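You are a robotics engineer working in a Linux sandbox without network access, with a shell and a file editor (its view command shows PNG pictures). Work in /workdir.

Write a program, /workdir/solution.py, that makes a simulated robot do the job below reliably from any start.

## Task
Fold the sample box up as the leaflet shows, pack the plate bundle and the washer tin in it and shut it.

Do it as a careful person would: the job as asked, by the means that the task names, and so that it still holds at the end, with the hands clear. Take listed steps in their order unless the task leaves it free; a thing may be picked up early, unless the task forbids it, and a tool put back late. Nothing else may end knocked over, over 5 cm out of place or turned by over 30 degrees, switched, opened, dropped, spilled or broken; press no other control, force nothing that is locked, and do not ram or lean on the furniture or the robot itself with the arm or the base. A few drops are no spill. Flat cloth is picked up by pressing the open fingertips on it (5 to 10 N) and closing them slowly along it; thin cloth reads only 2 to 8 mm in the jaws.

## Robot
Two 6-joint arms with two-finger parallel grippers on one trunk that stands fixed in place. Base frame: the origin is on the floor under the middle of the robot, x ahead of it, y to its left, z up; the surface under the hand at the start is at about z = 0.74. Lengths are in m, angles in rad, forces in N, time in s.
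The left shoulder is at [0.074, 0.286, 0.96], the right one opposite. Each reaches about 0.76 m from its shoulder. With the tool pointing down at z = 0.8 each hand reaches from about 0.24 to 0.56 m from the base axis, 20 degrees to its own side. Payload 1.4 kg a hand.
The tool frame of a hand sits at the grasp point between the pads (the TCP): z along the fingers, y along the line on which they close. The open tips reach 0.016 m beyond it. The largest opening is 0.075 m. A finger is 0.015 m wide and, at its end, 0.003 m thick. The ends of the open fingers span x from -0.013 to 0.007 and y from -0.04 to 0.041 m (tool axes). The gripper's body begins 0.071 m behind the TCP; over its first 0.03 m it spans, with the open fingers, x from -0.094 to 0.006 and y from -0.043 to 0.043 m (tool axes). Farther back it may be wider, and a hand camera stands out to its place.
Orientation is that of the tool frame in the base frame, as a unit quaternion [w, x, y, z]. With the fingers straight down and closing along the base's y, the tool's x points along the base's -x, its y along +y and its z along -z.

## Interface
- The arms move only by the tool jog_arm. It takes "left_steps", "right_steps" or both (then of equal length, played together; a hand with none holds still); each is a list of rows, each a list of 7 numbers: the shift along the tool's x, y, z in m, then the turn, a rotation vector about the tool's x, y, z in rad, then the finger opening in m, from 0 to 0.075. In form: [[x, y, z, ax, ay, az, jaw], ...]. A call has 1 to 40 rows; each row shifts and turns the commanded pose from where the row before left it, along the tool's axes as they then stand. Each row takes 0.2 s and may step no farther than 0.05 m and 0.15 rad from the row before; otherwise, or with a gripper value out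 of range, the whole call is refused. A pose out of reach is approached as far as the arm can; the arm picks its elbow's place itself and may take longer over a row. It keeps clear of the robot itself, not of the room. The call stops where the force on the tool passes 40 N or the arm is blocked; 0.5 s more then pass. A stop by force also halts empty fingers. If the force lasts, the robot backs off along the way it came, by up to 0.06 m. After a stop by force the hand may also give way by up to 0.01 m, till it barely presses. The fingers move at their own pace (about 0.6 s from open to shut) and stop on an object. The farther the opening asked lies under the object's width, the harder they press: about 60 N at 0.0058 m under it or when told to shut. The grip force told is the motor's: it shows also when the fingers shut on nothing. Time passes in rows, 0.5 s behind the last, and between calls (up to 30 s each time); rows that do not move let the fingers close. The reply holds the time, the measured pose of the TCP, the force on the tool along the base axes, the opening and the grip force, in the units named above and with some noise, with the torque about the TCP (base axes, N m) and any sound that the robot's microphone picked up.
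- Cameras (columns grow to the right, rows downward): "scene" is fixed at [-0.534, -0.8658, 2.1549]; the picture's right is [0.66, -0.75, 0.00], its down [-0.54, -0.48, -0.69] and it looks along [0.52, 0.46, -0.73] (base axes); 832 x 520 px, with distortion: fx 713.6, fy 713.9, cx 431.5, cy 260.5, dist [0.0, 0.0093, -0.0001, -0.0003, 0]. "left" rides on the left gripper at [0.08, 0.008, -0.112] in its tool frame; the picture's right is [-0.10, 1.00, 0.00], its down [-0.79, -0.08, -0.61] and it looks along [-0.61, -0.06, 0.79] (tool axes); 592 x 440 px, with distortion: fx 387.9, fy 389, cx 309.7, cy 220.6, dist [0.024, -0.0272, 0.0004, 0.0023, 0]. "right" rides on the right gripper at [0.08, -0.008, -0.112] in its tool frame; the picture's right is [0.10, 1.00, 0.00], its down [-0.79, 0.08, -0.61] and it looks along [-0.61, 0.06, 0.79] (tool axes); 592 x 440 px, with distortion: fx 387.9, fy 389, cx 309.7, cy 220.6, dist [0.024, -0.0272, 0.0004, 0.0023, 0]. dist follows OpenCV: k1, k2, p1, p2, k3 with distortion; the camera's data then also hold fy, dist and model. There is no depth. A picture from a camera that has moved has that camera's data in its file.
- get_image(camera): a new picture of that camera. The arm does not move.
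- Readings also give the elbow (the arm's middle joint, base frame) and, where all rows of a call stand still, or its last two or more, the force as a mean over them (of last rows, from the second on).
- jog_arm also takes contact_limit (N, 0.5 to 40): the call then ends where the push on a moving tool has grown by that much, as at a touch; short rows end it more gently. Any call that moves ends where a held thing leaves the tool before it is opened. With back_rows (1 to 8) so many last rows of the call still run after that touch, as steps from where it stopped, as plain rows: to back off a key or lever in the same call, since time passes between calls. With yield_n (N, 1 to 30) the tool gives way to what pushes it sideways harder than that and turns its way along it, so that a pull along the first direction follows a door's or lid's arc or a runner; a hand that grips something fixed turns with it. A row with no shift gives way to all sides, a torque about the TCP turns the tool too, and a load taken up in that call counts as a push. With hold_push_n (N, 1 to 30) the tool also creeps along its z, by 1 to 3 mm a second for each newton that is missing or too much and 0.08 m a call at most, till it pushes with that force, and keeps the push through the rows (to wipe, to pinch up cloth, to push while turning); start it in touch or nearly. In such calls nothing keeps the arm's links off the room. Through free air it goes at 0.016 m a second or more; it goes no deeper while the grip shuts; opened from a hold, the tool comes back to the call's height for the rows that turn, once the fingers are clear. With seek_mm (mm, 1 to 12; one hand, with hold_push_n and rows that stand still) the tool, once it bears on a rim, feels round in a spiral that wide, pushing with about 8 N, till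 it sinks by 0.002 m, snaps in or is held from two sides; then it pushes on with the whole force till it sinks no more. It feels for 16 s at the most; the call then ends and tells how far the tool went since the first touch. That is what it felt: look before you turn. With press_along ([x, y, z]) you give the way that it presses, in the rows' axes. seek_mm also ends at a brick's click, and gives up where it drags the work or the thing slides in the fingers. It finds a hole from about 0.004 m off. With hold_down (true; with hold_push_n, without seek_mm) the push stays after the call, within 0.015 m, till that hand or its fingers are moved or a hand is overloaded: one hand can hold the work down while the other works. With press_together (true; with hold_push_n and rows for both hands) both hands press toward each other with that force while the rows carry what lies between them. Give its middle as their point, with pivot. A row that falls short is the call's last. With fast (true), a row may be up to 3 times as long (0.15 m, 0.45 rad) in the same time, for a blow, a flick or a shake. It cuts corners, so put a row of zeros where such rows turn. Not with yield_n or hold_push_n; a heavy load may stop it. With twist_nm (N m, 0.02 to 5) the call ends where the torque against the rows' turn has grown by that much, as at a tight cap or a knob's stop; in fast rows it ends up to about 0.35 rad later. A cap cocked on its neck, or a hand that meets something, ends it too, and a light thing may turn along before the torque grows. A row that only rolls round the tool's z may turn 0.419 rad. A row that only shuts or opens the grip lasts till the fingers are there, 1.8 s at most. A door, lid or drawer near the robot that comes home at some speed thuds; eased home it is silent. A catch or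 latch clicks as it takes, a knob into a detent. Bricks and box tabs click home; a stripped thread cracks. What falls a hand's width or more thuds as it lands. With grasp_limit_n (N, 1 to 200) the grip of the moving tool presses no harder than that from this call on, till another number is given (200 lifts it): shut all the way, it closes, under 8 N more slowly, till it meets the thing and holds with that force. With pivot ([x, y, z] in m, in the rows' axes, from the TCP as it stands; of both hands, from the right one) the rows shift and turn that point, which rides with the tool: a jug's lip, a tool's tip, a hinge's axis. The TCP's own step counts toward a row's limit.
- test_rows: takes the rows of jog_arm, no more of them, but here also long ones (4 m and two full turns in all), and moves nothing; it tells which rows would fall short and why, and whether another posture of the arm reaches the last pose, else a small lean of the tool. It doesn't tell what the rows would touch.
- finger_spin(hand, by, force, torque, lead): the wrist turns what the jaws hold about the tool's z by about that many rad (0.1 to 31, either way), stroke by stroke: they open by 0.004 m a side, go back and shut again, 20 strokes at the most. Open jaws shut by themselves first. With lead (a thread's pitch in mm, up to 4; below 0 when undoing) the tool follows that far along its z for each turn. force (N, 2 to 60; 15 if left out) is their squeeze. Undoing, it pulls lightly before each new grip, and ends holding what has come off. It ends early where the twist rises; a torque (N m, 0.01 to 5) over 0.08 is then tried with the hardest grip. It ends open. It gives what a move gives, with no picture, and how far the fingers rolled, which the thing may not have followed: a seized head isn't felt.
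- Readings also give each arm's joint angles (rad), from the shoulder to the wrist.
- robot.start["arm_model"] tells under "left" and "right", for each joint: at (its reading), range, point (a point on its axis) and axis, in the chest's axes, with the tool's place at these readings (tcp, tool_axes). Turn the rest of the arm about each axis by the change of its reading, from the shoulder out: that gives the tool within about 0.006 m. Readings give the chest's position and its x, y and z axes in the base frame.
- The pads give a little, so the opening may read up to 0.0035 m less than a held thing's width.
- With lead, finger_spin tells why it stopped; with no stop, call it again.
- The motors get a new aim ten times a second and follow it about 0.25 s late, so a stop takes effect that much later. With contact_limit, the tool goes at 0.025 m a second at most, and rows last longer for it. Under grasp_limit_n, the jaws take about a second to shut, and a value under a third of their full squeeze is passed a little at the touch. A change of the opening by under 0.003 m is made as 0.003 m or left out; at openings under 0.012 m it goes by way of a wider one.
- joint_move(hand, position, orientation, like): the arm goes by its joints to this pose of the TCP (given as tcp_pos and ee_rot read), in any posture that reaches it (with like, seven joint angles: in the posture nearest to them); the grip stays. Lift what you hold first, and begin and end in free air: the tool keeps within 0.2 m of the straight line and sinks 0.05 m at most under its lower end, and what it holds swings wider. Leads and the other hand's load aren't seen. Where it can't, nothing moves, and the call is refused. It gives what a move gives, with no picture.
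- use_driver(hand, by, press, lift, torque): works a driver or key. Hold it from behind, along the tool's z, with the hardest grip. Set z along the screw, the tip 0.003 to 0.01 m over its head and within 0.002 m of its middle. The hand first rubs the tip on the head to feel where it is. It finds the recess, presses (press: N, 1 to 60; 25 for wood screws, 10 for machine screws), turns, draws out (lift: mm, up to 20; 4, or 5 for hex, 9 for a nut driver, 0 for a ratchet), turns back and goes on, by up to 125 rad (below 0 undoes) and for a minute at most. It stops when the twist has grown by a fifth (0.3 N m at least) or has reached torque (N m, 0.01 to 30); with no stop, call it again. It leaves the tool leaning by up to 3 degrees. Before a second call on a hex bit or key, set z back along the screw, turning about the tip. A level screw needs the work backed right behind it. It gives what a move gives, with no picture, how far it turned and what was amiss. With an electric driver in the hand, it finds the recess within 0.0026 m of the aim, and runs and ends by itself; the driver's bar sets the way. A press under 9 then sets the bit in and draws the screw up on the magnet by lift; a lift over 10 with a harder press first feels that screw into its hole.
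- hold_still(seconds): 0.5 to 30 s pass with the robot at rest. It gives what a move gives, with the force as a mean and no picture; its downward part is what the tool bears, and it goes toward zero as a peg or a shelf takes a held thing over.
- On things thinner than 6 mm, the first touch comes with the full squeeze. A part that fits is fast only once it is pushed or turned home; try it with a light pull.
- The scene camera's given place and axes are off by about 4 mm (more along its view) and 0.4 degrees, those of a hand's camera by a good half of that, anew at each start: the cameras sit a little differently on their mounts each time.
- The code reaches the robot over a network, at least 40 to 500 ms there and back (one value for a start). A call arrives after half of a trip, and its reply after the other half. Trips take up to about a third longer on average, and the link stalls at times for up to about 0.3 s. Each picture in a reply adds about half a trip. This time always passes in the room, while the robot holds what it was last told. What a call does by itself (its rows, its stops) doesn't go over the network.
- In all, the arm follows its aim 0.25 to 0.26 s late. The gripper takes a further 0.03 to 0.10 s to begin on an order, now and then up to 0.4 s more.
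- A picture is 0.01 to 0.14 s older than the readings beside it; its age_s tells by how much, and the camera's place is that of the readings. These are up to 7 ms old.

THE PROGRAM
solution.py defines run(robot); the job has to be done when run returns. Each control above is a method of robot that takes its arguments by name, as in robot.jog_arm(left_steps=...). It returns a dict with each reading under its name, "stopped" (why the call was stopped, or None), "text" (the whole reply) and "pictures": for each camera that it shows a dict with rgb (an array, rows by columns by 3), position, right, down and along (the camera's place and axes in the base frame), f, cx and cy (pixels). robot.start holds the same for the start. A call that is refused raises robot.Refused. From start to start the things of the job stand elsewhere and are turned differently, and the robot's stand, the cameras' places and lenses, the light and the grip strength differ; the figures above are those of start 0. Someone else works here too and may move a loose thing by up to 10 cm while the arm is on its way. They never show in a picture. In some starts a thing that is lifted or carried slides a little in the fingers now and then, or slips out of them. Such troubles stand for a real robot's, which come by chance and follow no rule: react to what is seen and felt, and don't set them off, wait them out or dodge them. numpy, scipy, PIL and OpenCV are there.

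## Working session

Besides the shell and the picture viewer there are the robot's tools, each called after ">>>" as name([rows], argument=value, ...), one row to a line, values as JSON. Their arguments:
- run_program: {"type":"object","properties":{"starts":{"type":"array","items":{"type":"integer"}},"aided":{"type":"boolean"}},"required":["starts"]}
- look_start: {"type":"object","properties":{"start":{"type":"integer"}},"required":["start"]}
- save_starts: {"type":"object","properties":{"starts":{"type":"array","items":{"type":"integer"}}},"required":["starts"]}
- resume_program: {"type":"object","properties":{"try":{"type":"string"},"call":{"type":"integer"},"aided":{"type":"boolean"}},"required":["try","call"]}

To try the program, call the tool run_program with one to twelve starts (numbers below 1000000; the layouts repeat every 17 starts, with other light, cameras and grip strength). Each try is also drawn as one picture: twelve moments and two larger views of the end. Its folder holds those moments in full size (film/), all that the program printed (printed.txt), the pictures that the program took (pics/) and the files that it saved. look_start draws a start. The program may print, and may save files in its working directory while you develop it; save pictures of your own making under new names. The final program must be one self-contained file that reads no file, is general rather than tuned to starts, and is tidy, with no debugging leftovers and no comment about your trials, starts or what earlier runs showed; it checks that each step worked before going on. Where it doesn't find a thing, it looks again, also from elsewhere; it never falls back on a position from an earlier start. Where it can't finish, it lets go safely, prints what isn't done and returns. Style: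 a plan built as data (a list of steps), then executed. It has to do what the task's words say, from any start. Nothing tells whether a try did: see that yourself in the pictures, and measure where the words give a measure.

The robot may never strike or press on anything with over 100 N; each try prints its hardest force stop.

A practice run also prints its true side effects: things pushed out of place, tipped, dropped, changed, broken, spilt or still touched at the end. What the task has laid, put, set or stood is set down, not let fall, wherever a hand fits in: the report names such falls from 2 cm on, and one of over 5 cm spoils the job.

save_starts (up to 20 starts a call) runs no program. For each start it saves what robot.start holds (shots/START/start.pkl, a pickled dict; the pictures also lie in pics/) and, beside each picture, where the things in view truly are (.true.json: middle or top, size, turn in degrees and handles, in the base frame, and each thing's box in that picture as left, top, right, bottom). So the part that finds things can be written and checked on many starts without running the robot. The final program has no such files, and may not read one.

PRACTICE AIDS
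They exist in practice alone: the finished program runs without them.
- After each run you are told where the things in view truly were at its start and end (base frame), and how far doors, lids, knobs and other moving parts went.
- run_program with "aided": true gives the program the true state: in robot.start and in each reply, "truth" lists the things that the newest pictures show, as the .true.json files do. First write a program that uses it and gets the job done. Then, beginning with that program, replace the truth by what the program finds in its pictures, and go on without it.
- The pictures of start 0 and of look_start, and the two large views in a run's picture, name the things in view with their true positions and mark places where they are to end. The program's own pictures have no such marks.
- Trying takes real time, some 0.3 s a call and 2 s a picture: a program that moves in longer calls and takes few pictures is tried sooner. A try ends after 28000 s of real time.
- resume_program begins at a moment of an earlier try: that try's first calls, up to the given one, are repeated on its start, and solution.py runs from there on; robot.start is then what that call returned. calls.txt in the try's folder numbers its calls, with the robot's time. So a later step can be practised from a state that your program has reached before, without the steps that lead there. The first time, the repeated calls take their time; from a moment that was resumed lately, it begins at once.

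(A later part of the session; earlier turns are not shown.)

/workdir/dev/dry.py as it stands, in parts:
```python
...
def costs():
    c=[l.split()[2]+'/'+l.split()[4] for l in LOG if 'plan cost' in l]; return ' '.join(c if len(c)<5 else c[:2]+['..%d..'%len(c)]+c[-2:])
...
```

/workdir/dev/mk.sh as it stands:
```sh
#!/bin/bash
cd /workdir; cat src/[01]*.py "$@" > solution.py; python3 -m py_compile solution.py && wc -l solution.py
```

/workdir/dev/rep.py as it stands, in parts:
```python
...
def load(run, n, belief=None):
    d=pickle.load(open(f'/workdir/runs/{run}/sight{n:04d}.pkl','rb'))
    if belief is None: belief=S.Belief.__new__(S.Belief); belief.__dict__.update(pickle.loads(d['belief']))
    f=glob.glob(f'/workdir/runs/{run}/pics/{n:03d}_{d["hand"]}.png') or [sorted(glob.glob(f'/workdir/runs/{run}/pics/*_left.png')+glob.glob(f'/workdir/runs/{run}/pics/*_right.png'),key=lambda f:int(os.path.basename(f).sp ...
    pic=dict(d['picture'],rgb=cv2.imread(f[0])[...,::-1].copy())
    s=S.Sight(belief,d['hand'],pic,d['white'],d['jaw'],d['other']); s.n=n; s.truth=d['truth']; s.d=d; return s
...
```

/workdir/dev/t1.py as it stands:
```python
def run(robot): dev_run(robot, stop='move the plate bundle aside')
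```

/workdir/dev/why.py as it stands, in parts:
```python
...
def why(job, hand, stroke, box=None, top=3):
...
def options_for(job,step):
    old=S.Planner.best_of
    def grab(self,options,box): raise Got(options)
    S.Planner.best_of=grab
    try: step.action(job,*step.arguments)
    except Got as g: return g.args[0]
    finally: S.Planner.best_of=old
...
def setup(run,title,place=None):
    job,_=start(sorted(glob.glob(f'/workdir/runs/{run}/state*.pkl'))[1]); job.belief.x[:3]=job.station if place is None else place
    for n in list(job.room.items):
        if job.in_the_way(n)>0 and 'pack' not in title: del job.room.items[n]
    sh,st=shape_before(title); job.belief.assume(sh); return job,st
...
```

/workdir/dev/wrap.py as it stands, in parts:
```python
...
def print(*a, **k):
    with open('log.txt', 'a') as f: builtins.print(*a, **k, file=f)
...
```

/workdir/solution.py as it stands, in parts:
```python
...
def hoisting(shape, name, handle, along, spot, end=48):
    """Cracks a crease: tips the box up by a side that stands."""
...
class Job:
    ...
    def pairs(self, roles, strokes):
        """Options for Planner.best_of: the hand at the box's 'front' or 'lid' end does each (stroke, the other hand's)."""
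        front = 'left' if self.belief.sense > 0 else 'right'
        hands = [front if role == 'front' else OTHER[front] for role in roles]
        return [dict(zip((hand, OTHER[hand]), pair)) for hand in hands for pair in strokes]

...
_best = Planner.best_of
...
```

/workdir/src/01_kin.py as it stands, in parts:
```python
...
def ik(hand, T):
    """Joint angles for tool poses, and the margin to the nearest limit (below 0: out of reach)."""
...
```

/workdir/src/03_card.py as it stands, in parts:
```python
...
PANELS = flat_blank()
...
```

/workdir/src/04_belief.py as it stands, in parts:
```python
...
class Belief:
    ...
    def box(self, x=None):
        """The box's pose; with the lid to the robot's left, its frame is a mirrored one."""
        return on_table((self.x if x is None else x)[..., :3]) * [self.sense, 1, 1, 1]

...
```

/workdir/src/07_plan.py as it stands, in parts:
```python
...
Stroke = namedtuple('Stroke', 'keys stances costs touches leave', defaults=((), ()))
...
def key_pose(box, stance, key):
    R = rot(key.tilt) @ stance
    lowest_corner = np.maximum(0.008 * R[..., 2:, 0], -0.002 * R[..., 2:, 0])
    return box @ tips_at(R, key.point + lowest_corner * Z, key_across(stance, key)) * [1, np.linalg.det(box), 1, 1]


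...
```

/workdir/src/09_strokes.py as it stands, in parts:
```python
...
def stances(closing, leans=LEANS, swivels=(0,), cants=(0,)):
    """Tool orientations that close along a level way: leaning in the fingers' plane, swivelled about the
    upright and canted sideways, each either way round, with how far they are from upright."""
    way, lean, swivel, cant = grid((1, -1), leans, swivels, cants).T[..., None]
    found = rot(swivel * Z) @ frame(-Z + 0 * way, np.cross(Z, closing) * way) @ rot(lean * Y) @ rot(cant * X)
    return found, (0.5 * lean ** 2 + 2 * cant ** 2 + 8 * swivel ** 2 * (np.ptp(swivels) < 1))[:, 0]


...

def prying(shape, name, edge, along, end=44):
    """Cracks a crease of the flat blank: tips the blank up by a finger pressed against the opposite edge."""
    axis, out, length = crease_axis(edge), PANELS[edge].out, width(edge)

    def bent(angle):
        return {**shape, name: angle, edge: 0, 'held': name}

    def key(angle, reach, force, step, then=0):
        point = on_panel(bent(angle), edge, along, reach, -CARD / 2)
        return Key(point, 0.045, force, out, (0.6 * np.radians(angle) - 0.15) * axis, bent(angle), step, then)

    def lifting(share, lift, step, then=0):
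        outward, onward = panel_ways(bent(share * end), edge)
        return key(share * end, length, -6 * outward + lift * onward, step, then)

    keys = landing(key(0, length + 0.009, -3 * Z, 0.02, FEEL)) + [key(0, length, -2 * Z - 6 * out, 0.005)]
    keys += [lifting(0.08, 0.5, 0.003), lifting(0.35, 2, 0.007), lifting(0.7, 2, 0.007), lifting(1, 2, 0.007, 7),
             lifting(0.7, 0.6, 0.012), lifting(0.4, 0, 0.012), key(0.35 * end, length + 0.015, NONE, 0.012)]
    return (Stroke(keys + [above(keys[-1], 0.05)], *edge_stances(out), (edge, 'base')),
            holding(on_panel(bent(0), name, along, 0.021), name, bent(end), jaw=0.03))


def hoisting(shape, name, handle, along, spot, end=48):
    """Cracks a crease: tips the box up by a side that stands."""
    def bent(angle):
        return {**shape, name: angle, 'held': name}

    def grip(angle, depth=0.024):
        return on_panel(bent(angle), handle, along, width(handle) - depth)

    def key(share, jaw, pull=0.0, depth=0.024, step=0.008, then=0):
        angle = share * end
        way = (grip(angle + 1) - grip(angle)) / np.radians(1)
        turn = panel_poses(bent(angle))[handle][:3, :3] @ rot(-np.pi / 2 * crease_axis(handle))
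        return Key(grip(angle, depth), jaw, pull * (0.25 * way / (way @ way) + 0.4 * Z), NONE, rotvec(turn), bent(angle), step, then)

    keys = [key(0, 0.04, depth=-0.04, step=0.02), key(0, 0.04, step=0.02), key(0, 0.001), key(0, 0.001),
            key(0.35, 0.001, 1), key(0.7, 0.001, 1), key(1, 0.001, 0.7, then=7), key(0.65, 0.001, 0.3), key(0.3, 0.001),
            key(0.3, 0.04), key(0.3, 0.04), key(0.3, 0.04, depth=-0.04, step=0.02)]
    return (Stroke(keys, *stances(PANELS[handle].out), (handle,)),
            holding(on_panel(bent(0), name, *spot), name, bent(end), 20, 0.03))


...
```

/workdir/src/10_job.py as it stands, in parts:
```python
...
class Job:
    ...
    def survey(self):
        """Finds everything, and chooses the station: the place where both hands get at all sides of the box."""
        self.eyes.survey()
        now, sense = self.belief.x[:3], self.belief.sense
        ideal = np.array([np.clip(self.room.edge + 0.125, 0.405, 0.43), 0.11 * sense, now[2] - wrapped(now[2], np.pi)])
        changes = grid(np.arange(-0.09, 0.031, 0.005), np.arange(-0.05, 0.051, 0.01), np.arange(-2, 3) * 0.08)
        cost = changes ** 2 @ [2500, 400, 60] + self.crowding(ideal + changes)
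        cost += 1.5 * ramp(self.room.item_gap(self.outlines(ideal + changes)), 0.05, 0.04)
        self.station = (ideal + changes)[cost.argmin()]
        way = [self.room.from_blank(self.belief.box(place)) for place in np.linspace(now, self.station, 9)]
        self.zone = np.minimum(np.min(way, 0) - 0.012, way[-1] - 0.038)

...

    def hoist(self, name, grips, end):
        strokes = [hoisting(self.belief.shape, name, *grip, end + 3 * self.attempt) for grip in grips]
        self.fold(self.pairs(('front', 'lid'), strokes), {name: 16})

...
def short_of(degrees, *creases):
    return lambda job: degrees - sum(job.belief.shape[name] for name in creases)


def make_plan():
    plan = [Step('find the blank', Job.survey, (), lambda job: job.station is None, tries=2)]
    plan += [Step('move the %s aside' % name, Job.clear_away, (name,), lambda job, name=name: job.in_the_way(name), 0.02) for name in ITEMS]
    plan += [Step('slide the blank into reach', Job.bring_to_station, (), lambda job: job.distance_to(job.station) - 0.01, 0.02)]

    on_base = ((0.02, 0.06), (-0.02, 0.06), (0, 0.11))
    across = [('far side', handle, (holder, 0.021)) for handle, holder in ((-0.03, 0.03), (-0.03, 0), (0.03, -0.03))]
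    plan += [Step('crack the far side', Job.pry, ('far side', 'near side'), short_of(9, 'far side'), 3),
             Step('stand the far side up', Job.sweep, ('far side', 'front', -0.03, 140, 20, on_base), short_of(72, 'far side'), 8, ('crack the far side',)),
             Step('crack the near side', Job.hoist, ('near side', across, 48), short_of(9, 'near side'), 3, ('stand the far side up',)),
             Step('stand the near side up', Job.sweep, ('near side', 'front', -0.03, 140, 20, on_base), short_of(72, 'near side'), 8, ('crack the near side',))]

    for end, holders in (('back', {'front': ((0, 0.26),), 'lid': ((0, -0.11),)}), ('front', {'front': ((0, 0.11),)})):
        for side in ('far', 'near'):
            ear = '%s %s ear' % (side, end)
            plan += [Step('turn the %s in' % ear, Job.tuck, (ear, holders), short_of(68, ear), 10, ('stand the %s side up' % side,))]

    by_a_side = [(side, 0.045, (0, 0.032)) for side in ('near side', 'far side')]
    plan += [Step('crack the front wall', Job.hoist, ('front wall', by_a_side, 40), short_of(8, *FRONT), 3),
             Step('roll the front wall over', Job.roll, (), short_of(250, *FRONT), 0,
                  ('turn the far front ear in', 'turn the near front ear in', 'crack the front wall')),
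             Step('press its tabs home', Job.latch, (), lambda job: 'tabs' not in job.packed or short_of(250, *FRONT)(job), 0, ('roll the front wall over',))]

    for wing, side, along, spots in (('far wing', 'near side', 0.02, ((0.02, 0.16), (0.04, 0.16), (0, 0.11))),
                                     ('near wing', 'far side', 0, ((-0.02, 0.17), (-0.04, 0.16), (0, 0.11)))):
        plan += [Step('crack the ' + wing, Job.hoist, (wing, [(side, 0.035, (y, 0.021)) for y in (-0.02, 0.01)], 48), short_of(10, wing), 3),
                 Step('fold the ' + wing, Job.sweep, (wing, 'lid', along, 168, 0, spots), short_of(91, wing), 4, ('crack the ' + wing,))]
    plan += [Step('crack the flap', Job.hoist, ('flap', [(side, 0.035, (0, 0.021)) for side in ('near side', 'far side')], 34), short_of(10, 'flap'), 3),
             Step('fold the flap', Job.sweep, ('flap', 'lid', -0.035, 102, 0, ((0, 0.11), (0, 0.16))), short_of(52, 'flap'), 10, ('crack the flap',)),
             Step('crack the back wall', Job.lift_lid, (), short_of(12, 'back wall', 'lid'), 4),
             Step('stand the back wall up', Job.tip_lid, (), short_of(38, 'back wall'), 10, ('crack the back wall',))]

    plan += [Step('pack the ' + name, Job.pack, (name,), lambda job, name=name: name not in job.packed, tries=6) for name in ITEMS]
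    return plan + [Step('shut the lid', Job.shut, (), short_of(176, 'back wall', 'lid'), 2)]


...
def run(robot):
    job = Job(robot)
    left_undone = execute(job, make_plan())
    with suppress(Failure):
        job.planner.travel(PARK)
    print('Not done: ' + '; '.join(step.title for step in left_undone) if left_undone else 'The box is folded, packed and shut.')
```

```bash
cd /workdir/dev; grep -h "box\b\|moved" ../runs/060_start11/printed.txt | head -5 | cut -c1-200; python3 - <<'E'
from why import *
import pickle
d=pickle.load(open('/workdir/runs/060_start11/state292.pkl','rb')) if 0 else None
job,st=setup('069_start5','crack the far wing')
o=options_for(job,st)[0]; s=o['left']
sel=(s.stances[:,1,0]<0)&(s.stances[:,1,2]>0.3)
why(job,'left',s._replace(stances=s.stances[sel],costs=s.costs[sel]),top=4)
for k in (0,1,6): print(k, S.ik('left',S.key_pose(job.belief.box(),s.stances[sel],s.keys[k]))[0].round(2).tolist())
E
```

```text
  #279 want 35 {'wt': 90.3, 'iw': 89.0, 'flap': 101.5, 'rs': 89.8, 'rw': 28.6, 'rbe': 84.7, 'ls': 90.5, 'lw': 101.4, 'lfe': 89.6, 'lbe': 86.1} moved [-0.4  1.2  0.1] tilt 0
  #281 want 50 {'wt': 90.3, 'iw': 89.0, 'flap': 101.5, 'rs': 89.8, 'rw': 35.0, 'rbe': 84.7, 'ls': 90.5, 'lw': 101.4, 'lfe': 89.6, 'lbe': 86.1} moved [0. 0. 0.] tilt 0
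  #283 want 64 {'wt': 90.3, 'iw': 89.0, 'flap': 101.5, 'rs': 89.8, 'rw': 39.9, 'rbe': 84.7, 'ls': 90.5, 'lw': 101.4, 'lfe': 89.6, 'lbe': 86.1} moved [0. 0. 0.] tilt 0
  #285 want 94 {'wt': 90.3, 'iw': 89.0, 'flap': 101.5, 'rs': 89.8, 'rw': 86.0, 'rfe': 89.6, 'rbe': 84.7, 'ls': 90.5, 'lw': 101.4, 'lbe': 86.1} moved [ 0.1  0.1 -0. ] tilt 0
  #287 want 168 {'wt': 90.3, 'iw': 89.0, 'flap': 101.5, 'rs': 89.8, 'rw': 154.9, 'rfe': 89.6, 'rbe': 84.7, 'ls': 90.5, 'lw': 101.4, 'lbe': 86.1} moved [-0.1 -0.1  0.1] tilt 0
left cost 54.9 z [0.0, 0.64, -0.76] x [0.0, -0.76, -0.64] margin -0.57@6 share 1.00 room 140@6 trunk 35@6 work 21@1 
left cost 57.9 z [0.0, 0.56, -0.83] x [0.0, -0.83, -0.56] margin -0.60@6 share 1.00 room 142@6 trunk 36@6 work 25@6 
left cost 118.5 z [0.0, 0.48, -0.88] x [0.0, -0.88, -0.48] margin -0.99@6 share 1.00 room 142@6 trunk 36@6 work 24@2 
left cost 210.7 z [0.0, 0.39, -0.92] x [0.0, -0.92, -0.39] margin -1.42@6 share 1.00 room 142@6 trunk 36@6 work 20@2 
0 [[-0.51, 0.16, 2.27, 0.33, -0.6, 0.94], [-0.56, 0.18, 2.2, 0.42, -0.5, 0.93], [-0.6, 0.21, 2.13, 0.5, -0.41, 0.9], [-0.65, 0.25, 2.06, 0.58, -0.32, 0.88]]
1 [[-0.51, 0.35, 2.36, 0.05, -0.6, 0.94], [-0.56, 0.35, 2.3, 0.15, -0.5, 0.93], [-0.6, 0.37, 2.24, 0.24, -0.41, 0.9], [-0.65, 0.4, 2.16, 0.33, -0.32, 0.88]]
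6 [[-0.3, 1.37, 0.24, 2.13, -0.9, 1.25], [-0.33, 1.37, 0.24, 2.16, -0.82, 1.25], [-0.36, 1.37, 0.24, 2.18, -0.75, 1.24], [-0.39, 1.37, 0.24, 2.2, -0.67, 1.24]]
```

```bash
cd /workdir/dev; cat > scan.py <<'E'
from why import *
def scan(job,options,xs=np.arange(0.35,0.451,0.02),ys=(0.06,0.11,0.16,0.21),yaw=0):
    for y in ys:
        print('  y %.2f'%y,' '.join('%.2f:%5.1f'%(x,S._best(job.planner,options,job.belief.box(np.array([x,y*job.belief.sense,job.station[2]+yaw])))[0]) for x in xs))
E
python3 - <<'E'
from scan import *
job,st=setup('069_start5','crack the far wing'); job.room.edge=0.2
for end in (48,42,36):
    print(end); scan(job,job.pairs(('front',),[S.hoisting(job.belief.shape,'far wing','near side',a,(-0.02,0.021),end) for a in (0.035,)]))
print('front wall'); scan(job,job.pairs(('front',),[S.hoisting(job.belief.shape,'far wing','front wall',0.05,(-0.02,0.021),48)]))
print('far side'); scan(job,job.pairs(('front',),[S.hoisting(job.belief.shape,'far wing','far side',0.035,(-0.02,0.021),48)]))
E
grep -h -A6 "^--- hoist left wing" ../runs/05[2-9]_start11/printed.txt | cut -c1-200 | head -16; python3 -c "
import pickle,glob
for f in sorted(glob.glob('/workdir/runs/05[2-9]_start11/state*.pkl'))[:1]:
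    print(f); import pickletools,io
"; sed -n '/^def run/,$p' ../runs/058_start11/solution.py | cut -c1-200 | head
```

```text
48
  y 0.06 0.35:100.0 0.37:100.0 0.39:100.0 0.41:100.0 0.43:100.0 0.45:100.0
  y 0.11 0.35:100.0 0.37:100.0 0.39:100.0 0.41:100.0 0.43:100.0 0.45:100.0
  y 0.16 0.35:100.0 0.37:100.0 0.39:100.0 0.41:100.0 0.43:100.0 0.45:100.0
  y 0.21 0.35:100.0 0.37:100.0 0.39:100.0 0.41:100.0 0.43:100.0 0.45:100.0
42
  y 0.06 0.35:  0.2 0.37:  1.0 0.39:100.0 0.41:100.0 0.43:100.0 0.45:100.0
  y 0.11 0.35:  1.0 0.37:  2.7 0.39:100.0 0.41:100.0 0.43:100.0 0.45:100.0
  y 0.16 0.35:  3.1 0.37:100.0 0.39:100.0 0.41:100.0 0.43:100.0 0.45:100.0
  y 0.21 0.35:100.0 0.37:100.0 0.39:100.0 0.41:100.0 0.43:100.0 0.45:100.0
36
  y 0.06 0.35:  0.1 0.37:  0.2 0.39:  0.2 0.41:  0.3 0.43:  1.6 0.45:100.0
  y 0.11 0.35:  0.2 0.37:  0.2 0.39:  0.3 0.41:  1.0 0.43:  3.1 0.45:100.0
  y 0.16 0.35:  0.2 0.37:  0.4 0.39:  1.2 0.41:  2.9 0.43:100.0 0.45:100.0
  y 0.21 0.35:  0.9 0.37:  2.0 0.39:  3.7 0.41:100.0 0.43:100.0 0.45:100.0
front wall
  y 0.06 0.35:100.0 0.37:100.0 0.39:100.0 0.41:100.0 0.43:100.0 0.45:100.0
  y 0.11 0.35:100.0 0.37:100.0 0.39:100.0 0.41:100.0 0.43:100.0 0.45:100.0
  y 0.16 0.35:100.0 0.37:100.0 0.39:100.0 0.41:100.0 0.43:100.0 0.45:100.0
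  y 0.21 0.35:100.0 0.37:100.0 0.39:100.0 0.41:100.0 0.43:100.0 0.45:100.0
far side
  y 0.06 0.35:100.0 0.37:100.0 0.39:100.0 0.41:100.0 0.43:100.0 0.45:100.0
  y 0.11 0.35:100.0 0.37:100.0 0.39:100.0 0.41:100.0 0.43:100.0 0.45:100.0
  y 0.16 0.35:100.0 0.37:100.0 0.39:100.0 0.41:100.0 0.43:100.0 0.45:100.0
  y 0.21 0.35:100.0 0.37:100.0 0.39:100.0 0.41:100.0 0.43:100.0 0.45:100.0
--- hoist left wing
pair left cost 0.18 [ 0.   0.6 -0.8] [ 0.  -0.8 -0.6] hold [-103.2  193.     3. ] [-0.  0. -1.] [ 0.4 -0.9 -0. ] time 1.1
Traceback (most recent call last):
--
--- hoist left wing
pair left cost 0.18 [ 0.   0.6 -0.8] [ 0.  -0.8 -0.6] hold [-103.2  193.     3. ] [-0.  0. -1.] [ 0.4 -0.9 -0. ] time 0.9
  other first
  527s hold r aim [-103.2  193.     3. ] miss [-1.1  2.1 -0.2] F [ 0.2 -0.3 21.1] w 29.9 lag 89mm 12deg
  530s grip 60.2 l aim [86.6 35.  33.9] miss [ 1.7 -0.5 -1.5] F [ 0.3 -0.6  0.7] w 2.0 lag 2mm 0deg
  534s up l aim [ 36.  35. 127.] miss [-0.9 -2.  -1.1] F [ 0.6 -0.6 -1.2] w 2.0 lag 5mm 1deg
   #213 {'llw': 34.3, 'rs': 90.2, 'rbe': 85.1, 'lid': 2.3, 'rfe': 89.6, 'lbe': 85.8, 'bw': -2.6, 'iw': 88.8, 'wt': 90.5, 'fw': 89.5, 'ls': 89.2}
/workdir/runs/052_start11/state178.pkl
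def run(robot):
    rig = restore(robot, '/workdir/runs/057_start11/state273.pkl'); pl = planner(rig, 0.66)
    fold_panel(pl, 'right', 'right wing', -0.0, 168, [(-0.02, 0.17, 'lid'), (-0.035, 0.18, 'lid')], hold=4); save(rig)
    assert pl.angles['right wing'] > 80
    h, o, st, A, H = pair(pl, [('right', raise_stroke(pl, w), front_hold(pl, a)) for w in ('left wing', 'right wing') for a in (-0.03, 0.03)]); take_places(pl, h, o, A, H)
    rig.move({h: A[1:5]}); pk(rig, h, 'grip'); rig.move({h: A[5:9]}); pk(rig, 'right', 'half'); rig.move({h: A[9:13]}); peek(rig); rig.robot.hold_still(seconds=8); where(rig, h)
    rig.move({h: A[13:]}); sync(pl, (h, o, 'scene')); save(rig)
    st = shut_stroke(pl); cost, R = pl.choose({h: st}); A = pl.aims(R[h], st.keys); print('cost', cost, R[h])
    pl.travel(h, A[0]); rig.move({h: A[1:7]}); peek(rig); rig.move({h: A[7:10]}); peek(rig); where(rig, h); save(rig)
    unpinch(rig, o); pl.angles.update(st.keys[9].angles); pl.travel(o, PARK[o])
```

```bash
cd /workdir; python3 - <<'E'
p='/workdir/src/10_job.py'; s=open(p).read()
s=s.replace("""    def hoist(self, name, grips, end):
        strokes = [hoisting(self.belief.shape, name, *grip, end + 3 * self.attempt) for grip in grips]
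""","""    def hoist(self, name, grips, end):
        strokes = [hoisting(self.belief.shape, name, *grip, angle) for angle in np.arange(end + 3 * self.attempt, 33, -4) for grip in grips]
""")
s=s.replace("(wing, [(side, 0.035, (y, 0.021)) for y in (-0.02, 0.01)], 48), short_of(10, wing), 3)","(wing, [(side, 0.035, (y, 0.021)) for y in (-0.02, 0.01)], 46), short_of(8, wing), 3)")
s=s.replace("for side in ('near side', 'far side')], 34), short_of(10, 'flap'), 3)","for side in ('near side', 'far side')], 38), short_of(8, 'flap'), 3)")
s=s.replace("('near side', across, 48)","('near side', across, 46)").replace("('front wall', by_a_side, 40)","('front wall', by_a_side, 42)")
open(p,'w').write(s)
p='/workdir/src/09_strokes.py'; s=open(p).read()
s=s.replace("""    return (Stroke(keys, *stances(PANELS[handle].out), (handle,)),
""","""    found, costs = stances(PANELS[handle].out)
    return (Stroke(keys, found, costs + max(38 - end, 0) / 2 + max(42 - end, 0) / 8, (handle,)),
""").replace("def hoisting(shape, name, handle, along, spot, end=48):","def hoisting(shape, name, handle, along, spot, end):").replace("def prying(shape, name, edge, along, end=44):","def prying(shape, name, edge, along, end):")
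open(p,'w').write(s)
E
dev/mk.sh dev/wrap.py dev/t1.py; cd dev; cat > par.sh <<'E'
#!/bin/bash
# par.sh run...   dry runs, two at a time
printf '%s\n' "$@" | xargs -P 2 -n 1 sh -c 'timeout 400 python3 dry.py $0 2>&1 | tail -3 | cut -c1-900'
E
chmod +x par.sh; ./par.sh 069_start{5,0,2,3,7,9,10,15}
```

```text
2088 solution.py
069_start5 [405. 110. 180.] mpba[0.0/0] mwta[0.0/0] sbir[0.0/0 0.0/0] cfs[0.3/2] sfsu[1.7/2] cns[0.1/0] snsu[0.4/0] tfbei[1.4/9] tnbei[1.2/0] tffei[0.6/2] tnfei[1.0/5] cfw[0.9/8] rfwo[1.4/0 0.6/1] pith[0.0/0] cfw[2.8/4] ffw[0.4/1] cnw[0.1/0] fnw[0.2/2] cf[0.7/0] ff[0.0/0] cbw[0.5/1] sbwu[0.5/1] ppb[0.1/1] pwt[0.2/0] sl[0.2/0] sim 807 calls 226 cpu 28
069_start0 [405. 120. 180.] sbir[0.0/0] cfs[0.2/2] sfsu[1.1/2] cns[0.6/4] snsu[0.3/0] tfbei[1.5/9] tnbei[1.2/0] tffei[0.6/2] tnfei[1.0/5] cfw[2.5/8] rfwo[100.0/None 100.0/None ..7.. 2.6/0 1.1/0] pith[0.0/0] cfw[3.3/6] ffw[1.1/2] cnw[0.0/0] fnw[0.3/1] cf[0.8/0] ff[0.0/0] cbw[0.6/1] sbwu[0.6/1] ppb[1.0/1] pwt[0.2/0] sl[0.5/0] sim 723 calls 205 cpu 31
069_start2 [405. 110. 180.] mpba[0.0/0] mwta[0.0/0] sbir[0.4/0 0.0/0 0.0/0] cfs[0.4/2] sfsu[1.9/2] cns[0.1/0] snsu[0.4/1] tfbei[1.5/9] tnbei[1.4/0] tffei[0.8/2] tnfei[1.0/5] cfw[0.9/8] rfwo[1.6/0 0.5/1] pith[0.0/0] cfw[2.6/4] ffw[0.3/2] cnw[0.2/0] fnw[0.3/2] cf[0.7/0] ff[0.0/0] cbw[0.4/1] sbwu[0.4/1] ppb[0.1/1] pwt[0.2/0] sl[0.2/0] sim 825 calls 229 cpu 30
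069_start3 [ 405. -110.    0.] mpba[0.0/10] mwta[0.0/25] sbir[0.0/0 0.0/0] cfs[0.3/2] sfsu[1.6/2] cns[0.1/0] snsu[0.2/0] tfbei[1.4/9] tnbei[1.1/0] tffei[0.6/2] tnfei[1.0/5] cfw[0.9/8] rfwo[1.4/0 0.7/0] pith[0.0/0] cfw[2.9/4] ffw[0.4/1] cnw[0.1/0] fnw[0.3/2] cf[0.7/0] ff[0.0/0] cbw[0.5/1] sbwu[0.5/1] ppb[0.0/2] pwt[0.0/5] sl[0.2/0] sim 778 calls 223 cpu 30
069_start7 [400. 110. 180.] mpba[0.0/0] mwta[0.0/0] sbir[0.0/0 0.0/0 0.0/0] cfs[0.2/2] sfsu[1.3/2] cns!!![0.5/3]crack the near side: a hand finds no free way sim 177 calls 71 cpu 8
069_start10 [405. 150. 180.] sbir[0.0/0 0.0/0] cfs[0.3/2] sfsu[1.4/2] cns[0.4/4] snsu[0.0/2] tfbei[1.5/0] tnbei[1.2/0] tffei[0.6/2] tnfei[0.9/3] cfw[4.5/10] rfwo[100.0/None 100.0/None ..9.. 2.1/0 0.9/1] pith[0.0/0] cfw[3.3/6] ffw[0.3/1] cnw[0.1/0] fnw[0.4/2] cf[0.8/0] ff[0.0/0] cbw[1.1/1] sbwu[1.1/1] ppb[0.1/1] pwt[0.2/0] sl[0.2/0] sim 750 calls 206 cpu 31
069_start15 [330. -70.   0.] mpba!!![100.0/None]move the plate bundle aside: no hand gets at the plate bundle sim 11 calls 24 cpu 1
069_start9 [430. 110. 180.] mpba[0.0/0] sbir[0.0/0 0.0/0] cfs[0.5/3] sfsu[7.3/2] cns[100.0/None 100.0/None ..15.. 0.0/0 0.3/0] snsu[0.2/2] tfbei[5.9/10] tnbei[1.0/8] tffei[0.9/4] tnfei[1.4/5] cfw[2.2/8] rfwo!!![100.0/None 100.0/None ..7.. 2.4/0 100.0/None]roll the front wall over: the other hand finds no room at the near side sim 402 calls 127 cpu 50
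```

```bash
cd /workdir; sed -i 's/0.405, 0.43), 0.11 \* sense/0.405, 0.43), 0.09 * sense/; s/changes \*\* 2 @ \[2500, 400, 60\]/changes ** 2 @ [2500, 1500, 60]/' src/10_job.py; echo 'def run(robot): dev_run(robot)' > dev/full.py; dev/mk.sh dev/wrap.py dev/full.py
```

```text
2088 solution.py
```

>>> run_program(starts=[11,5,3,0], aided=true)

```text
start 11: the program ran to its end; ended at 614 s after 219 calls; force stops 0; side effects: none; picture: runs/070_start11/film.png
truly, at the start (base frame, m): sample box middle [0.434, 0.087, 0.741], turned -180.0 degrees; plate bundle middle [0.375, -0.301, 0.748], turned -54.0 degrees; sample box inside top [0.434, 0.085, 0.743], turned -180.0 degrees; washer tin middle [0.567, -0.323, 0.748], turned -119.0 degrees; folded work shirt middle [0.49, 0.546, 0.769], turned -89.0 degrees; sample box inner wall middle [0.434, 0.257, 0.741], turned to -0.0 degrees (shut 90.0, open 0.0); sample box right front ear middle [0.32, 0.194, 0.741], turned to -0.0 degrees (shut 90.0, open 0.0); folded work shirt middle [0.507, 0.551, 0.749], turned -91.0 degrees; sample box wall top middle [0.434, 0.227, 0.741], turned to -0.0 degrees (shut 90.0, open 0.0); sample box front wall middle [0.434, 0.196, 0.741], turned to -0.0 degrees (shut 90.0, open 0.0); top tool cabinet drawer middle [-0.1, -0.717, 0.872], slid to 0.0 (shut 0.0, open 0.375); sample box lid flap middle [0.435, -0.226, 0.741], turned to 0.0 degrees (shut 90.0, open 0.0); sample box right side middle [0.32, 0.087, 0.741], turned to -0.0 degrees (shut 90.0, open 0.0); sample box left front ear middle [0.548, 0.195, 0.741], turned to -0.0 degrees (shut 90.0, open 0.0); second tool cabinet drawer middle [-0.1, -0.717, 0.779], slid to 0.0 (shut 0.0, open 0.375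); sample box right lid wing middle [0.331, -0.13, 0.741], turned to 0.0 degrees (shut 90.0, open 0.0)
truly, at the end (base frame, m): sample box middle [0.432, 0.089, 0.742], turned -167.0 degrees; plate bundle middle [0.374, -0.346, 0.748], turned -54.0 degrees; sample box inside top [0.433, 0.087, 0.743], turned -167.0 degrees; washer tin middle [0.567, -0.323, 0.748], turned -119.0 degrees; folded work shirt middle [0.49, 0.546, 0.769], turned -89.0 degrees; folded work shirt middle [0.507, 0.551, 0.749], turned -91.0 degrees; sample box inner wall middle [0.394, 0.254, 0.752], turned to -1.4 degrees (shut 90.0, open 0.0); sample box wall top middle [0.4, 0.225, 0.749], turned to -1.4 degrees (shut 90.0, open 0.0); sample box front wall middle [0.407, 0.195, 0.745], turned to 7.6 degrees (shut 90.0, open 0.0); sample box right front ear middle [0.357, 0.153, 0.771], turned to 87.7 degrees (shut 90.0, open 0.0); sample box left front ear middle [0.481, 0.186, 0.778], turned to 78.9 degrees (shut 90.0, open 0.0); sample box lid flap middle [0.504, -0.216, 0.742], turned to 0.3 degrees (shut 90.0, open 0.0)
truly, parts that move: sample box inner wall turns from 90 (shut) to 0 (open) degrees: -0 at the start, -1.6 to -0 on the way, -1.4 at the end; sample box right front ear turns from 90 (shut) to 0 (open) degrees: -0 at the start, -27.7 to 155.1 on the way, 87.7 at the end; sample box wall top turns from 90 (shut) to 0 (open) degrees: -0 at the start, -2 to 0.6 on the way, -1.4 at the end; sample box front wall turns from 90 (shut) to 0 (open) degrees: -0 at the start, -0.1 to 36.9 on the way, 7.6 at the end; top tool cabinet drawer slides from 0 (shut) to 375 (open) mm: 0 at the start, 0 to 0 on the way, 0 at the end; sample box lid flap turns from 90 (shut) to 0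 (open) degrees: 0 at the start, 0 to 0.3 on the way, 0.3 at the end; sample box right side turns from 90 (shut) to 0 (open) degrees: -0 at the start, -0.1 to 146.2 on the way, 86.9 at the end; sample box left front ear turns from 90 (shut) to 0 (open) degrees: -0 at the start, -12.8 to 156.6 on the way, 78.9 at the end
END roll the front wall over

start 5: the program ran to its end; ended at 638 s after 250 calls; force stops 0; side effects: none; picture: runs/070_start5/film.png
truly, at the start (base frame, m): sample box middle [0.5, 0.2, 0.741], turned 161.0 degrees; plate bundle middle [0.408, -0.218, 0.748], turned 44.0 degrees; sample box inside top [0.499, 0.198, 0.743], turned 161.0 degrees; washer tin middle [0.5, -0.203, 0.748], turned -92.0 degrees; sample box right back ear middle [0.357, 0.135, 0.741], turned to 0.0 degrees (shut 90.0, open 0.0); sample box right side middle [0.392, 0.236, 0.741], turned to -0.0 degrees (shut 90.0, open 0.0); sample box back wall middle [0.465, 0.096, 0.741], turned to -0.0 degrees (shut 90.0, open 0.0); sample box right lid wing middle [0.332, 0.028, 0.741], turned to 0.0 degrees (shut 90.0, open 0.0); sample box right front ear middle [0.427, 0.338, 0.741], turned to -0.0 degrees (shut 90.0, open 0.0); sample box lid middle [0.431, -0.002, 0.741], turned to 0.0 degrees (shut 90.0, open 0.0); sample box front wall middle [0.535, 0.303, 0.741], turned to -0.0 degrees (shut 90.0, open 0.0); sample box left back ear middle [0.573, 0.061, 0.741], turned to 0.0 degrees (shut 90.0, open 0.0); sample box wall top middle [0.545, 0.332, 0.741], turned to -0.0 degrees (shut 90.0, open 0.0); sample box left side middle [0.608, 0.163, 0.741], turned to -0.0 degrees (shut 90.0, open 0.0); ear defenders middle [0.1, -0.8, 1.001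], turned 170.0 degrees; sample box inner wall middle [0.555, 0.361, 0.741], turned to 0.0 degrees (shut 90.0, open 0.0)
truly, at the end (base frame, m): sample box middle [0.413, 0.049, 0.742], turned 178.0 degrees; plate bundle middle [0.408, -0.347, 0.748], turned 43.0 degrees; sample box inside top [0.413, 0.048, 0.743], turned 178.0 degrees; washer tin middle [0.566, -0.264, 0.748], turned -92.0 degrees; folded work shirt middle [0.489, 0.596, 0.769], turned -89.0 degrees; ear defenders middle [0.1, -0.8, 1.001], turned 170.0 degrees; sample box lid flap middle [0.404, -0.263, 0.742], turned to -0.1 degrees (shut 90.0, open 0.0); sample box inner wall middle [0.417, 0.179, 0.802], turned to 9.6 degrees (shut 90.0, open 0.0); sample box wall top middle [0.417, 0.179, 0.772], turned to 53.3 degrees (shut 90.0, open 0.0); sample box right front ear middle [0.316, 0.157, 0.768], turned to -25.2 degrees (shut 90.0, open 0.0); sample box right lid wing middle [0.304, -0.164, 0.744], turned to 7.8 degrees (shut 90.0, open 0.0); top tool cabinet drawer middle [-0.1, -0.667, 0.872], slid to 0.0 (shut 0.0, open 0.375); sample box front wall middle [0.417, 0.155, 0.755], turned to 29.1 degrees (shut 90.0, open 0.0); sample box lid middle [0.407, -0.164, 0.742], turned to 0.0 degrees (shut 90.0, open 0.0)
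truly, parts that move: sample box right back ear turns from 90 (shut) to 0 (open) degrees: 0 at the start, -28.8 to 157.2 on the way, 85.3 at the end; sample box right side turns from 90 (shut) to 0 (open) degrees: -0 at the start, -0.1 to 147.2 on the way, 87.4 at the end; sample box back wall turns from 90 (shut) to 0 (open) degrees: -0 at the start, -2 to 13.5 on the way, -0 at the end; sample box right lid wing turns from 90 (shut) to 0 (open) degrees: 0 at the start, 0 to 19.4 on the way, 7.8 at the end; sample box right front ear turns from 90 (shut) to 0 (open) degrees: -0 at the start, -48.7 to 0.2 on the way, -25.2 at the end; sample box lid turns from 90 (shut) to 0 (open) degrees: 0 at the start, -0.8 to 11.3 on the way, 0 at the end; sample box front wall turns from 90 (shut) to 0 (open) degrees: -0 at the start, -0.1 to 79.8 on the way, 29.1 at the end; sample box left back ear turns from 90 (shut) to 0 (open) degrees: 0 at the start, -10.7 to 152.5 on the way, 85 at the end
END roll the front wall over

start 3: the program ran to its end; ended at 695 s after 295 calls; force stops 0; side effects: none; picture: runs/070_start3/film.png
truly, at the start (base frame, m): sample box middle [0.407, -0.065, 0.741], turned 42.0 degrees; plate bundle middle [0.365, -0.323, 0.748], turned 16.0 degrees; sample box inside top [0.406, -0.063, 0.743], turned 42.0 degrees; washer tin middle [0.517, -0.332, 0.748], turned -102.0 degrees; folded work shirt middle [0.44, 0.496, 0.769], turned -89.0 degrees; folded work shirt middle [0.457, 0.501, 0.749], turned -91.0 degrees; sample box right lid wing middle [0.337, 0.165, 0.741], turned to 0.0 degrees (shut 90.0, open 0.0); sample box lid flap middle [0.196, 0.166, 0.741], turned to 0.0 degrees (shut 90.0, open 0.0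); sample box lid middle [0.263, 0.093, 0.741], turned to -0.0 degrees (shut 90.0, open 0.0); sample box right back ear middle [0.419, 0.092, 0.741], turned to 0.0 degrees (shut 90.0, open 0.0); top tool cabinet drawer middle [-0.15, -0.767, 0.872], slid to 0.0 (shut 0.0, open 0.375); sample box back wall middle [0.333, 0.016, 0.741], turned to -0.0 degrees (shut 90.0, open 0.0); sample box left lid wing middle [0.185, 0.025, 0.741], turned to 0.0 degrees (shut 90.0, open 0.0); second tool cabinet drawer middle [-0.15, -0.767, 0.779], slid to 0.0 (shut 0.0, open 0.375)
truly, at the end (base frame, m): sample box middle [0.406, -0.098, 0.741], turned -5.0 degrees; plate bundle middle [0.37, -0.385, 0.748], turned 10.0 degrees; sample box inside top [0.407, -0.097, 0.743], turned -5.0 degrees; washer tin middle [0.52, -0.366, 0.748], turned -101.0 degrees; folded work shirt middle [0.44, 0.496, 0.769], turned -89.0 degrees; sample box inner wall middle [0.395, -0.215, 0.788], turned to 58.3 degrees (shut 90.0, open 0.0); sample box front wall middle [0.396, -0.205, 0.752], turned to 21.2 degrees (shut 90.0, open 0.0); sample box left front ear middle [0.341, -0.173, 0.77], turned to 86.0 degrees (shut 90.0, open 0.0); sample box lid flap middle [0.436, 0.213, 0.742], turned to 0.3 degrees (shut 90.0, open 0.0); sample box right front ear middle [0.46, -0.185, 0.773], turned to 83.5 degrees (shut 90.0, open 0.0)
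truly, parts that move: sample box right lid wing turns from 90 (shut) to 0 (open) degrees: 0 at the start, 0 to 5.1 on the way, 1 at the end; sample box lid flap turns from 90 (shut) to 0 (open) degrees: 0 at the start, 0 to 0.4 on the way, 0.3 at the end; sample box lid turns from 90 (shut) to 0 (open) degrees: -0 at the start, -0.7 to 10.9 on the way, -0 at the end; sample box right back ear turns from 90 (shut) to 0 (open) degrees: 0 at the start, -10.9 to 151.4 on the way, 84 at the end; top tool cabinet drawer slides from 0 (shut) to 375 (open) mm: 0 at the start, 0 to 0 on the way, 0 at the end; sample box back wall turns from 90 (shut) to 0 (open) degrees: -0 at the start, -1.9 to 13.5 on the way, 0 at the end; sample box left lid wing turns from 90 (shut) to 0 (open) degrees: 0 at the start, 0 to 22.7 on the way, 9.9 at the end; second tool cabinet drawer slides from 0 (shut) to 375 (open) mm: 0 at the start, 0 to 0 on the way, 0 at the end
END roll the front wall over

start 0: the program ran to its end; ended at 501 s after 212 calls; force stops 3, the hardest at 47 N; side effects: none; picture: runs/070_start0/film.png
truly, at the start (base frame, m): sample box middle [0.324, 0.105, 0.741], turned -174.0 degrees; plate bundle middle [0.347, -0.306, 0.748], turned -33.0 degrees; sample box inside top [0.325, 0.103, 0.743], turned -174.0 degrees; washer tin middle [0.473, -0.294, 0.748], turned -116.0 degrees; sample box right side middle [0.211, 0.092, 0.741], turned to -0.0 degrees (shut 90.0, open 0.0); sample box right back ear middle [0.223, -0.015, 0.741], turned to 0.0 degrees (shut 90.0, open 0.0); sample box back wall middle [0.337, -0.003, 0.741], turned to -0.0 degrees (shut 90.0, open 0.0); sample box right lid wing middle [0.246, -0.122, 0.741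], turned to 0.0 degrees (shut 90.0, open 0.0); sample box front wall middle [0.312, 0.214, 0.741], turned to -0.0 degrees (shut 90.0, open 0.0); sample box lid middle [0.348, -0.107, 0.741], turned to 0.0 degrees (shut 90.0, open 0.0); sample box left side middle [0.438, 0.118, 0.741], turned to -0.0 degrees (shut 90.0, open 0.0); sample box left back ear middle [0.45, 0.011, 0.741], turned to 0.0 degrees (shut 90.0, open 0.0); sample box wall top middle [0.309, 0.244, 0.741], turned to -0.0 degrees (shut 90.0, open 0.0); sample box inner wall middle [0.305, 0.275, 0.741], turned to 0.0 degrees (shut 90.0, open 0.0); sample box left lid wing middle [0.451, -0.099, 0.741], turned to 0.0 degrees (shut 90.0, open 0.0); sample box left front ear middle [0.426, 0.225, 0.741], turned to -0.0 degrees (shut 90.0, open 0.0)
truly, at the end (base frame, m): sample box middle [0.425, 0.092, 0.742], turned 178.0 degrees; plate bundle middle [0.347, -0.306, 0.748], turned -33.0 degrees; sample box inside top [0.425, 0.091, 0.743], turned 178.0 degrees; washer tin middle [0.473, -0.294, 0.748], turned -116.0 degrees; folded work shirt middle [0.39, 0.546, 0.769], turned -89.0 degrees; folded work shirt middle [0.407, 0.551, 0.749], turned -91.0 degrees; sample box right front ear middle [0.325, 0.201, 0.766], turned to -24.3 degrees (shut 90.0, open 0.0); sample box inner wall middle [0.432, 0.263, 0.743], turned to -0.0 degrees (shut 90.0, open 0.0); sample box lid flap middle [0.412, -0.22, 0.742], turned to 0.2 degrees (shut 90.0, open 0.0); sample box wall top middle [0.431, 0.232, 0.743], turned to 0.2 degrees (shut 90.0, open 0.0); ear defenders middle [0.0, -0.85, 1.001], turned 170.0 degrees; sample box front wall middle [0.429, 0.201, 0.743], turned to 0.4 degrees (shut 90.0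, open 0.0)
truly, parts that move: sample box right side turns from 90 (shut) to 0 (open) degrees: -0 at the start, -0 to 151.7 on the way, 76.9 at the end; sample box right back ear turns from 90 (shut) to 0 (open) degrees: 0 at the start, -47.1 to 159.8 on the way, 89.5 at the end; sample box back wall turns from 90 (shut) to 0 (open) degrees: -0 at the start, -0.4 to 13.7 on the way, 0.3 at the end; sample box right lid wing turns from 90 (shut) to 0 (open) degrees: 0 at the start, 0 to 19.3 on the way, 8 at the end; sample box front wall turns from 90 (shut) to 0 (open) degrees: -0 at the start, -0 to 3 on the way, 0.4 at the end; sample box lid turns from 90 (shut) to 0 (open) degrees: 0 at the start, -0.1 to 11.3 on the way, -0 at the end; sample box left side turns from 90 (shut) to 0 (open) degrees: -0 at the start, -0 to 141.8 on the way, 75.9 at the end; sample box left back ear turns from 90 (shut) to 0 (open) degrees: 0 at the start, -11.9 to 150.7 on the way, 88 at the end
END turn the near front ear in
```

```bash
cd /workdir; ls; ls runs | tail -20; wc -l src/*.py; cat dev/mk.sh
```

```text
__pycache__
dev
geo.py
kin_probe.py
pics
runs
shots
show.py
solution.py
src
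start0
v
066_start11
067_start11
068_start0
068_start11
068_start15
068_start3
068_start7
068_start9
069_start0
069_start10
069_start15
069_start2
069_start3
069_start5
069_start7
069_start9
070_start0
070_start11
070_start3
070_start5
   149 src/01_kin.py
    52 src/02_body.py
   107 src/03_card.py
   110 src/04_belief.py
   276 src/05_sight.py
   155 src/06_rig.py
   232 src/07_plan.py
   161 src/08_eyes.py
   306 src/09_strokes.py
   405 src/10_job.py
  1953 total
#!/bin/bash
cd /workdir; cat src/[01]*.py "$@" > solution.py; python3 -m py_compile solution.py && wc -l solution.py
```

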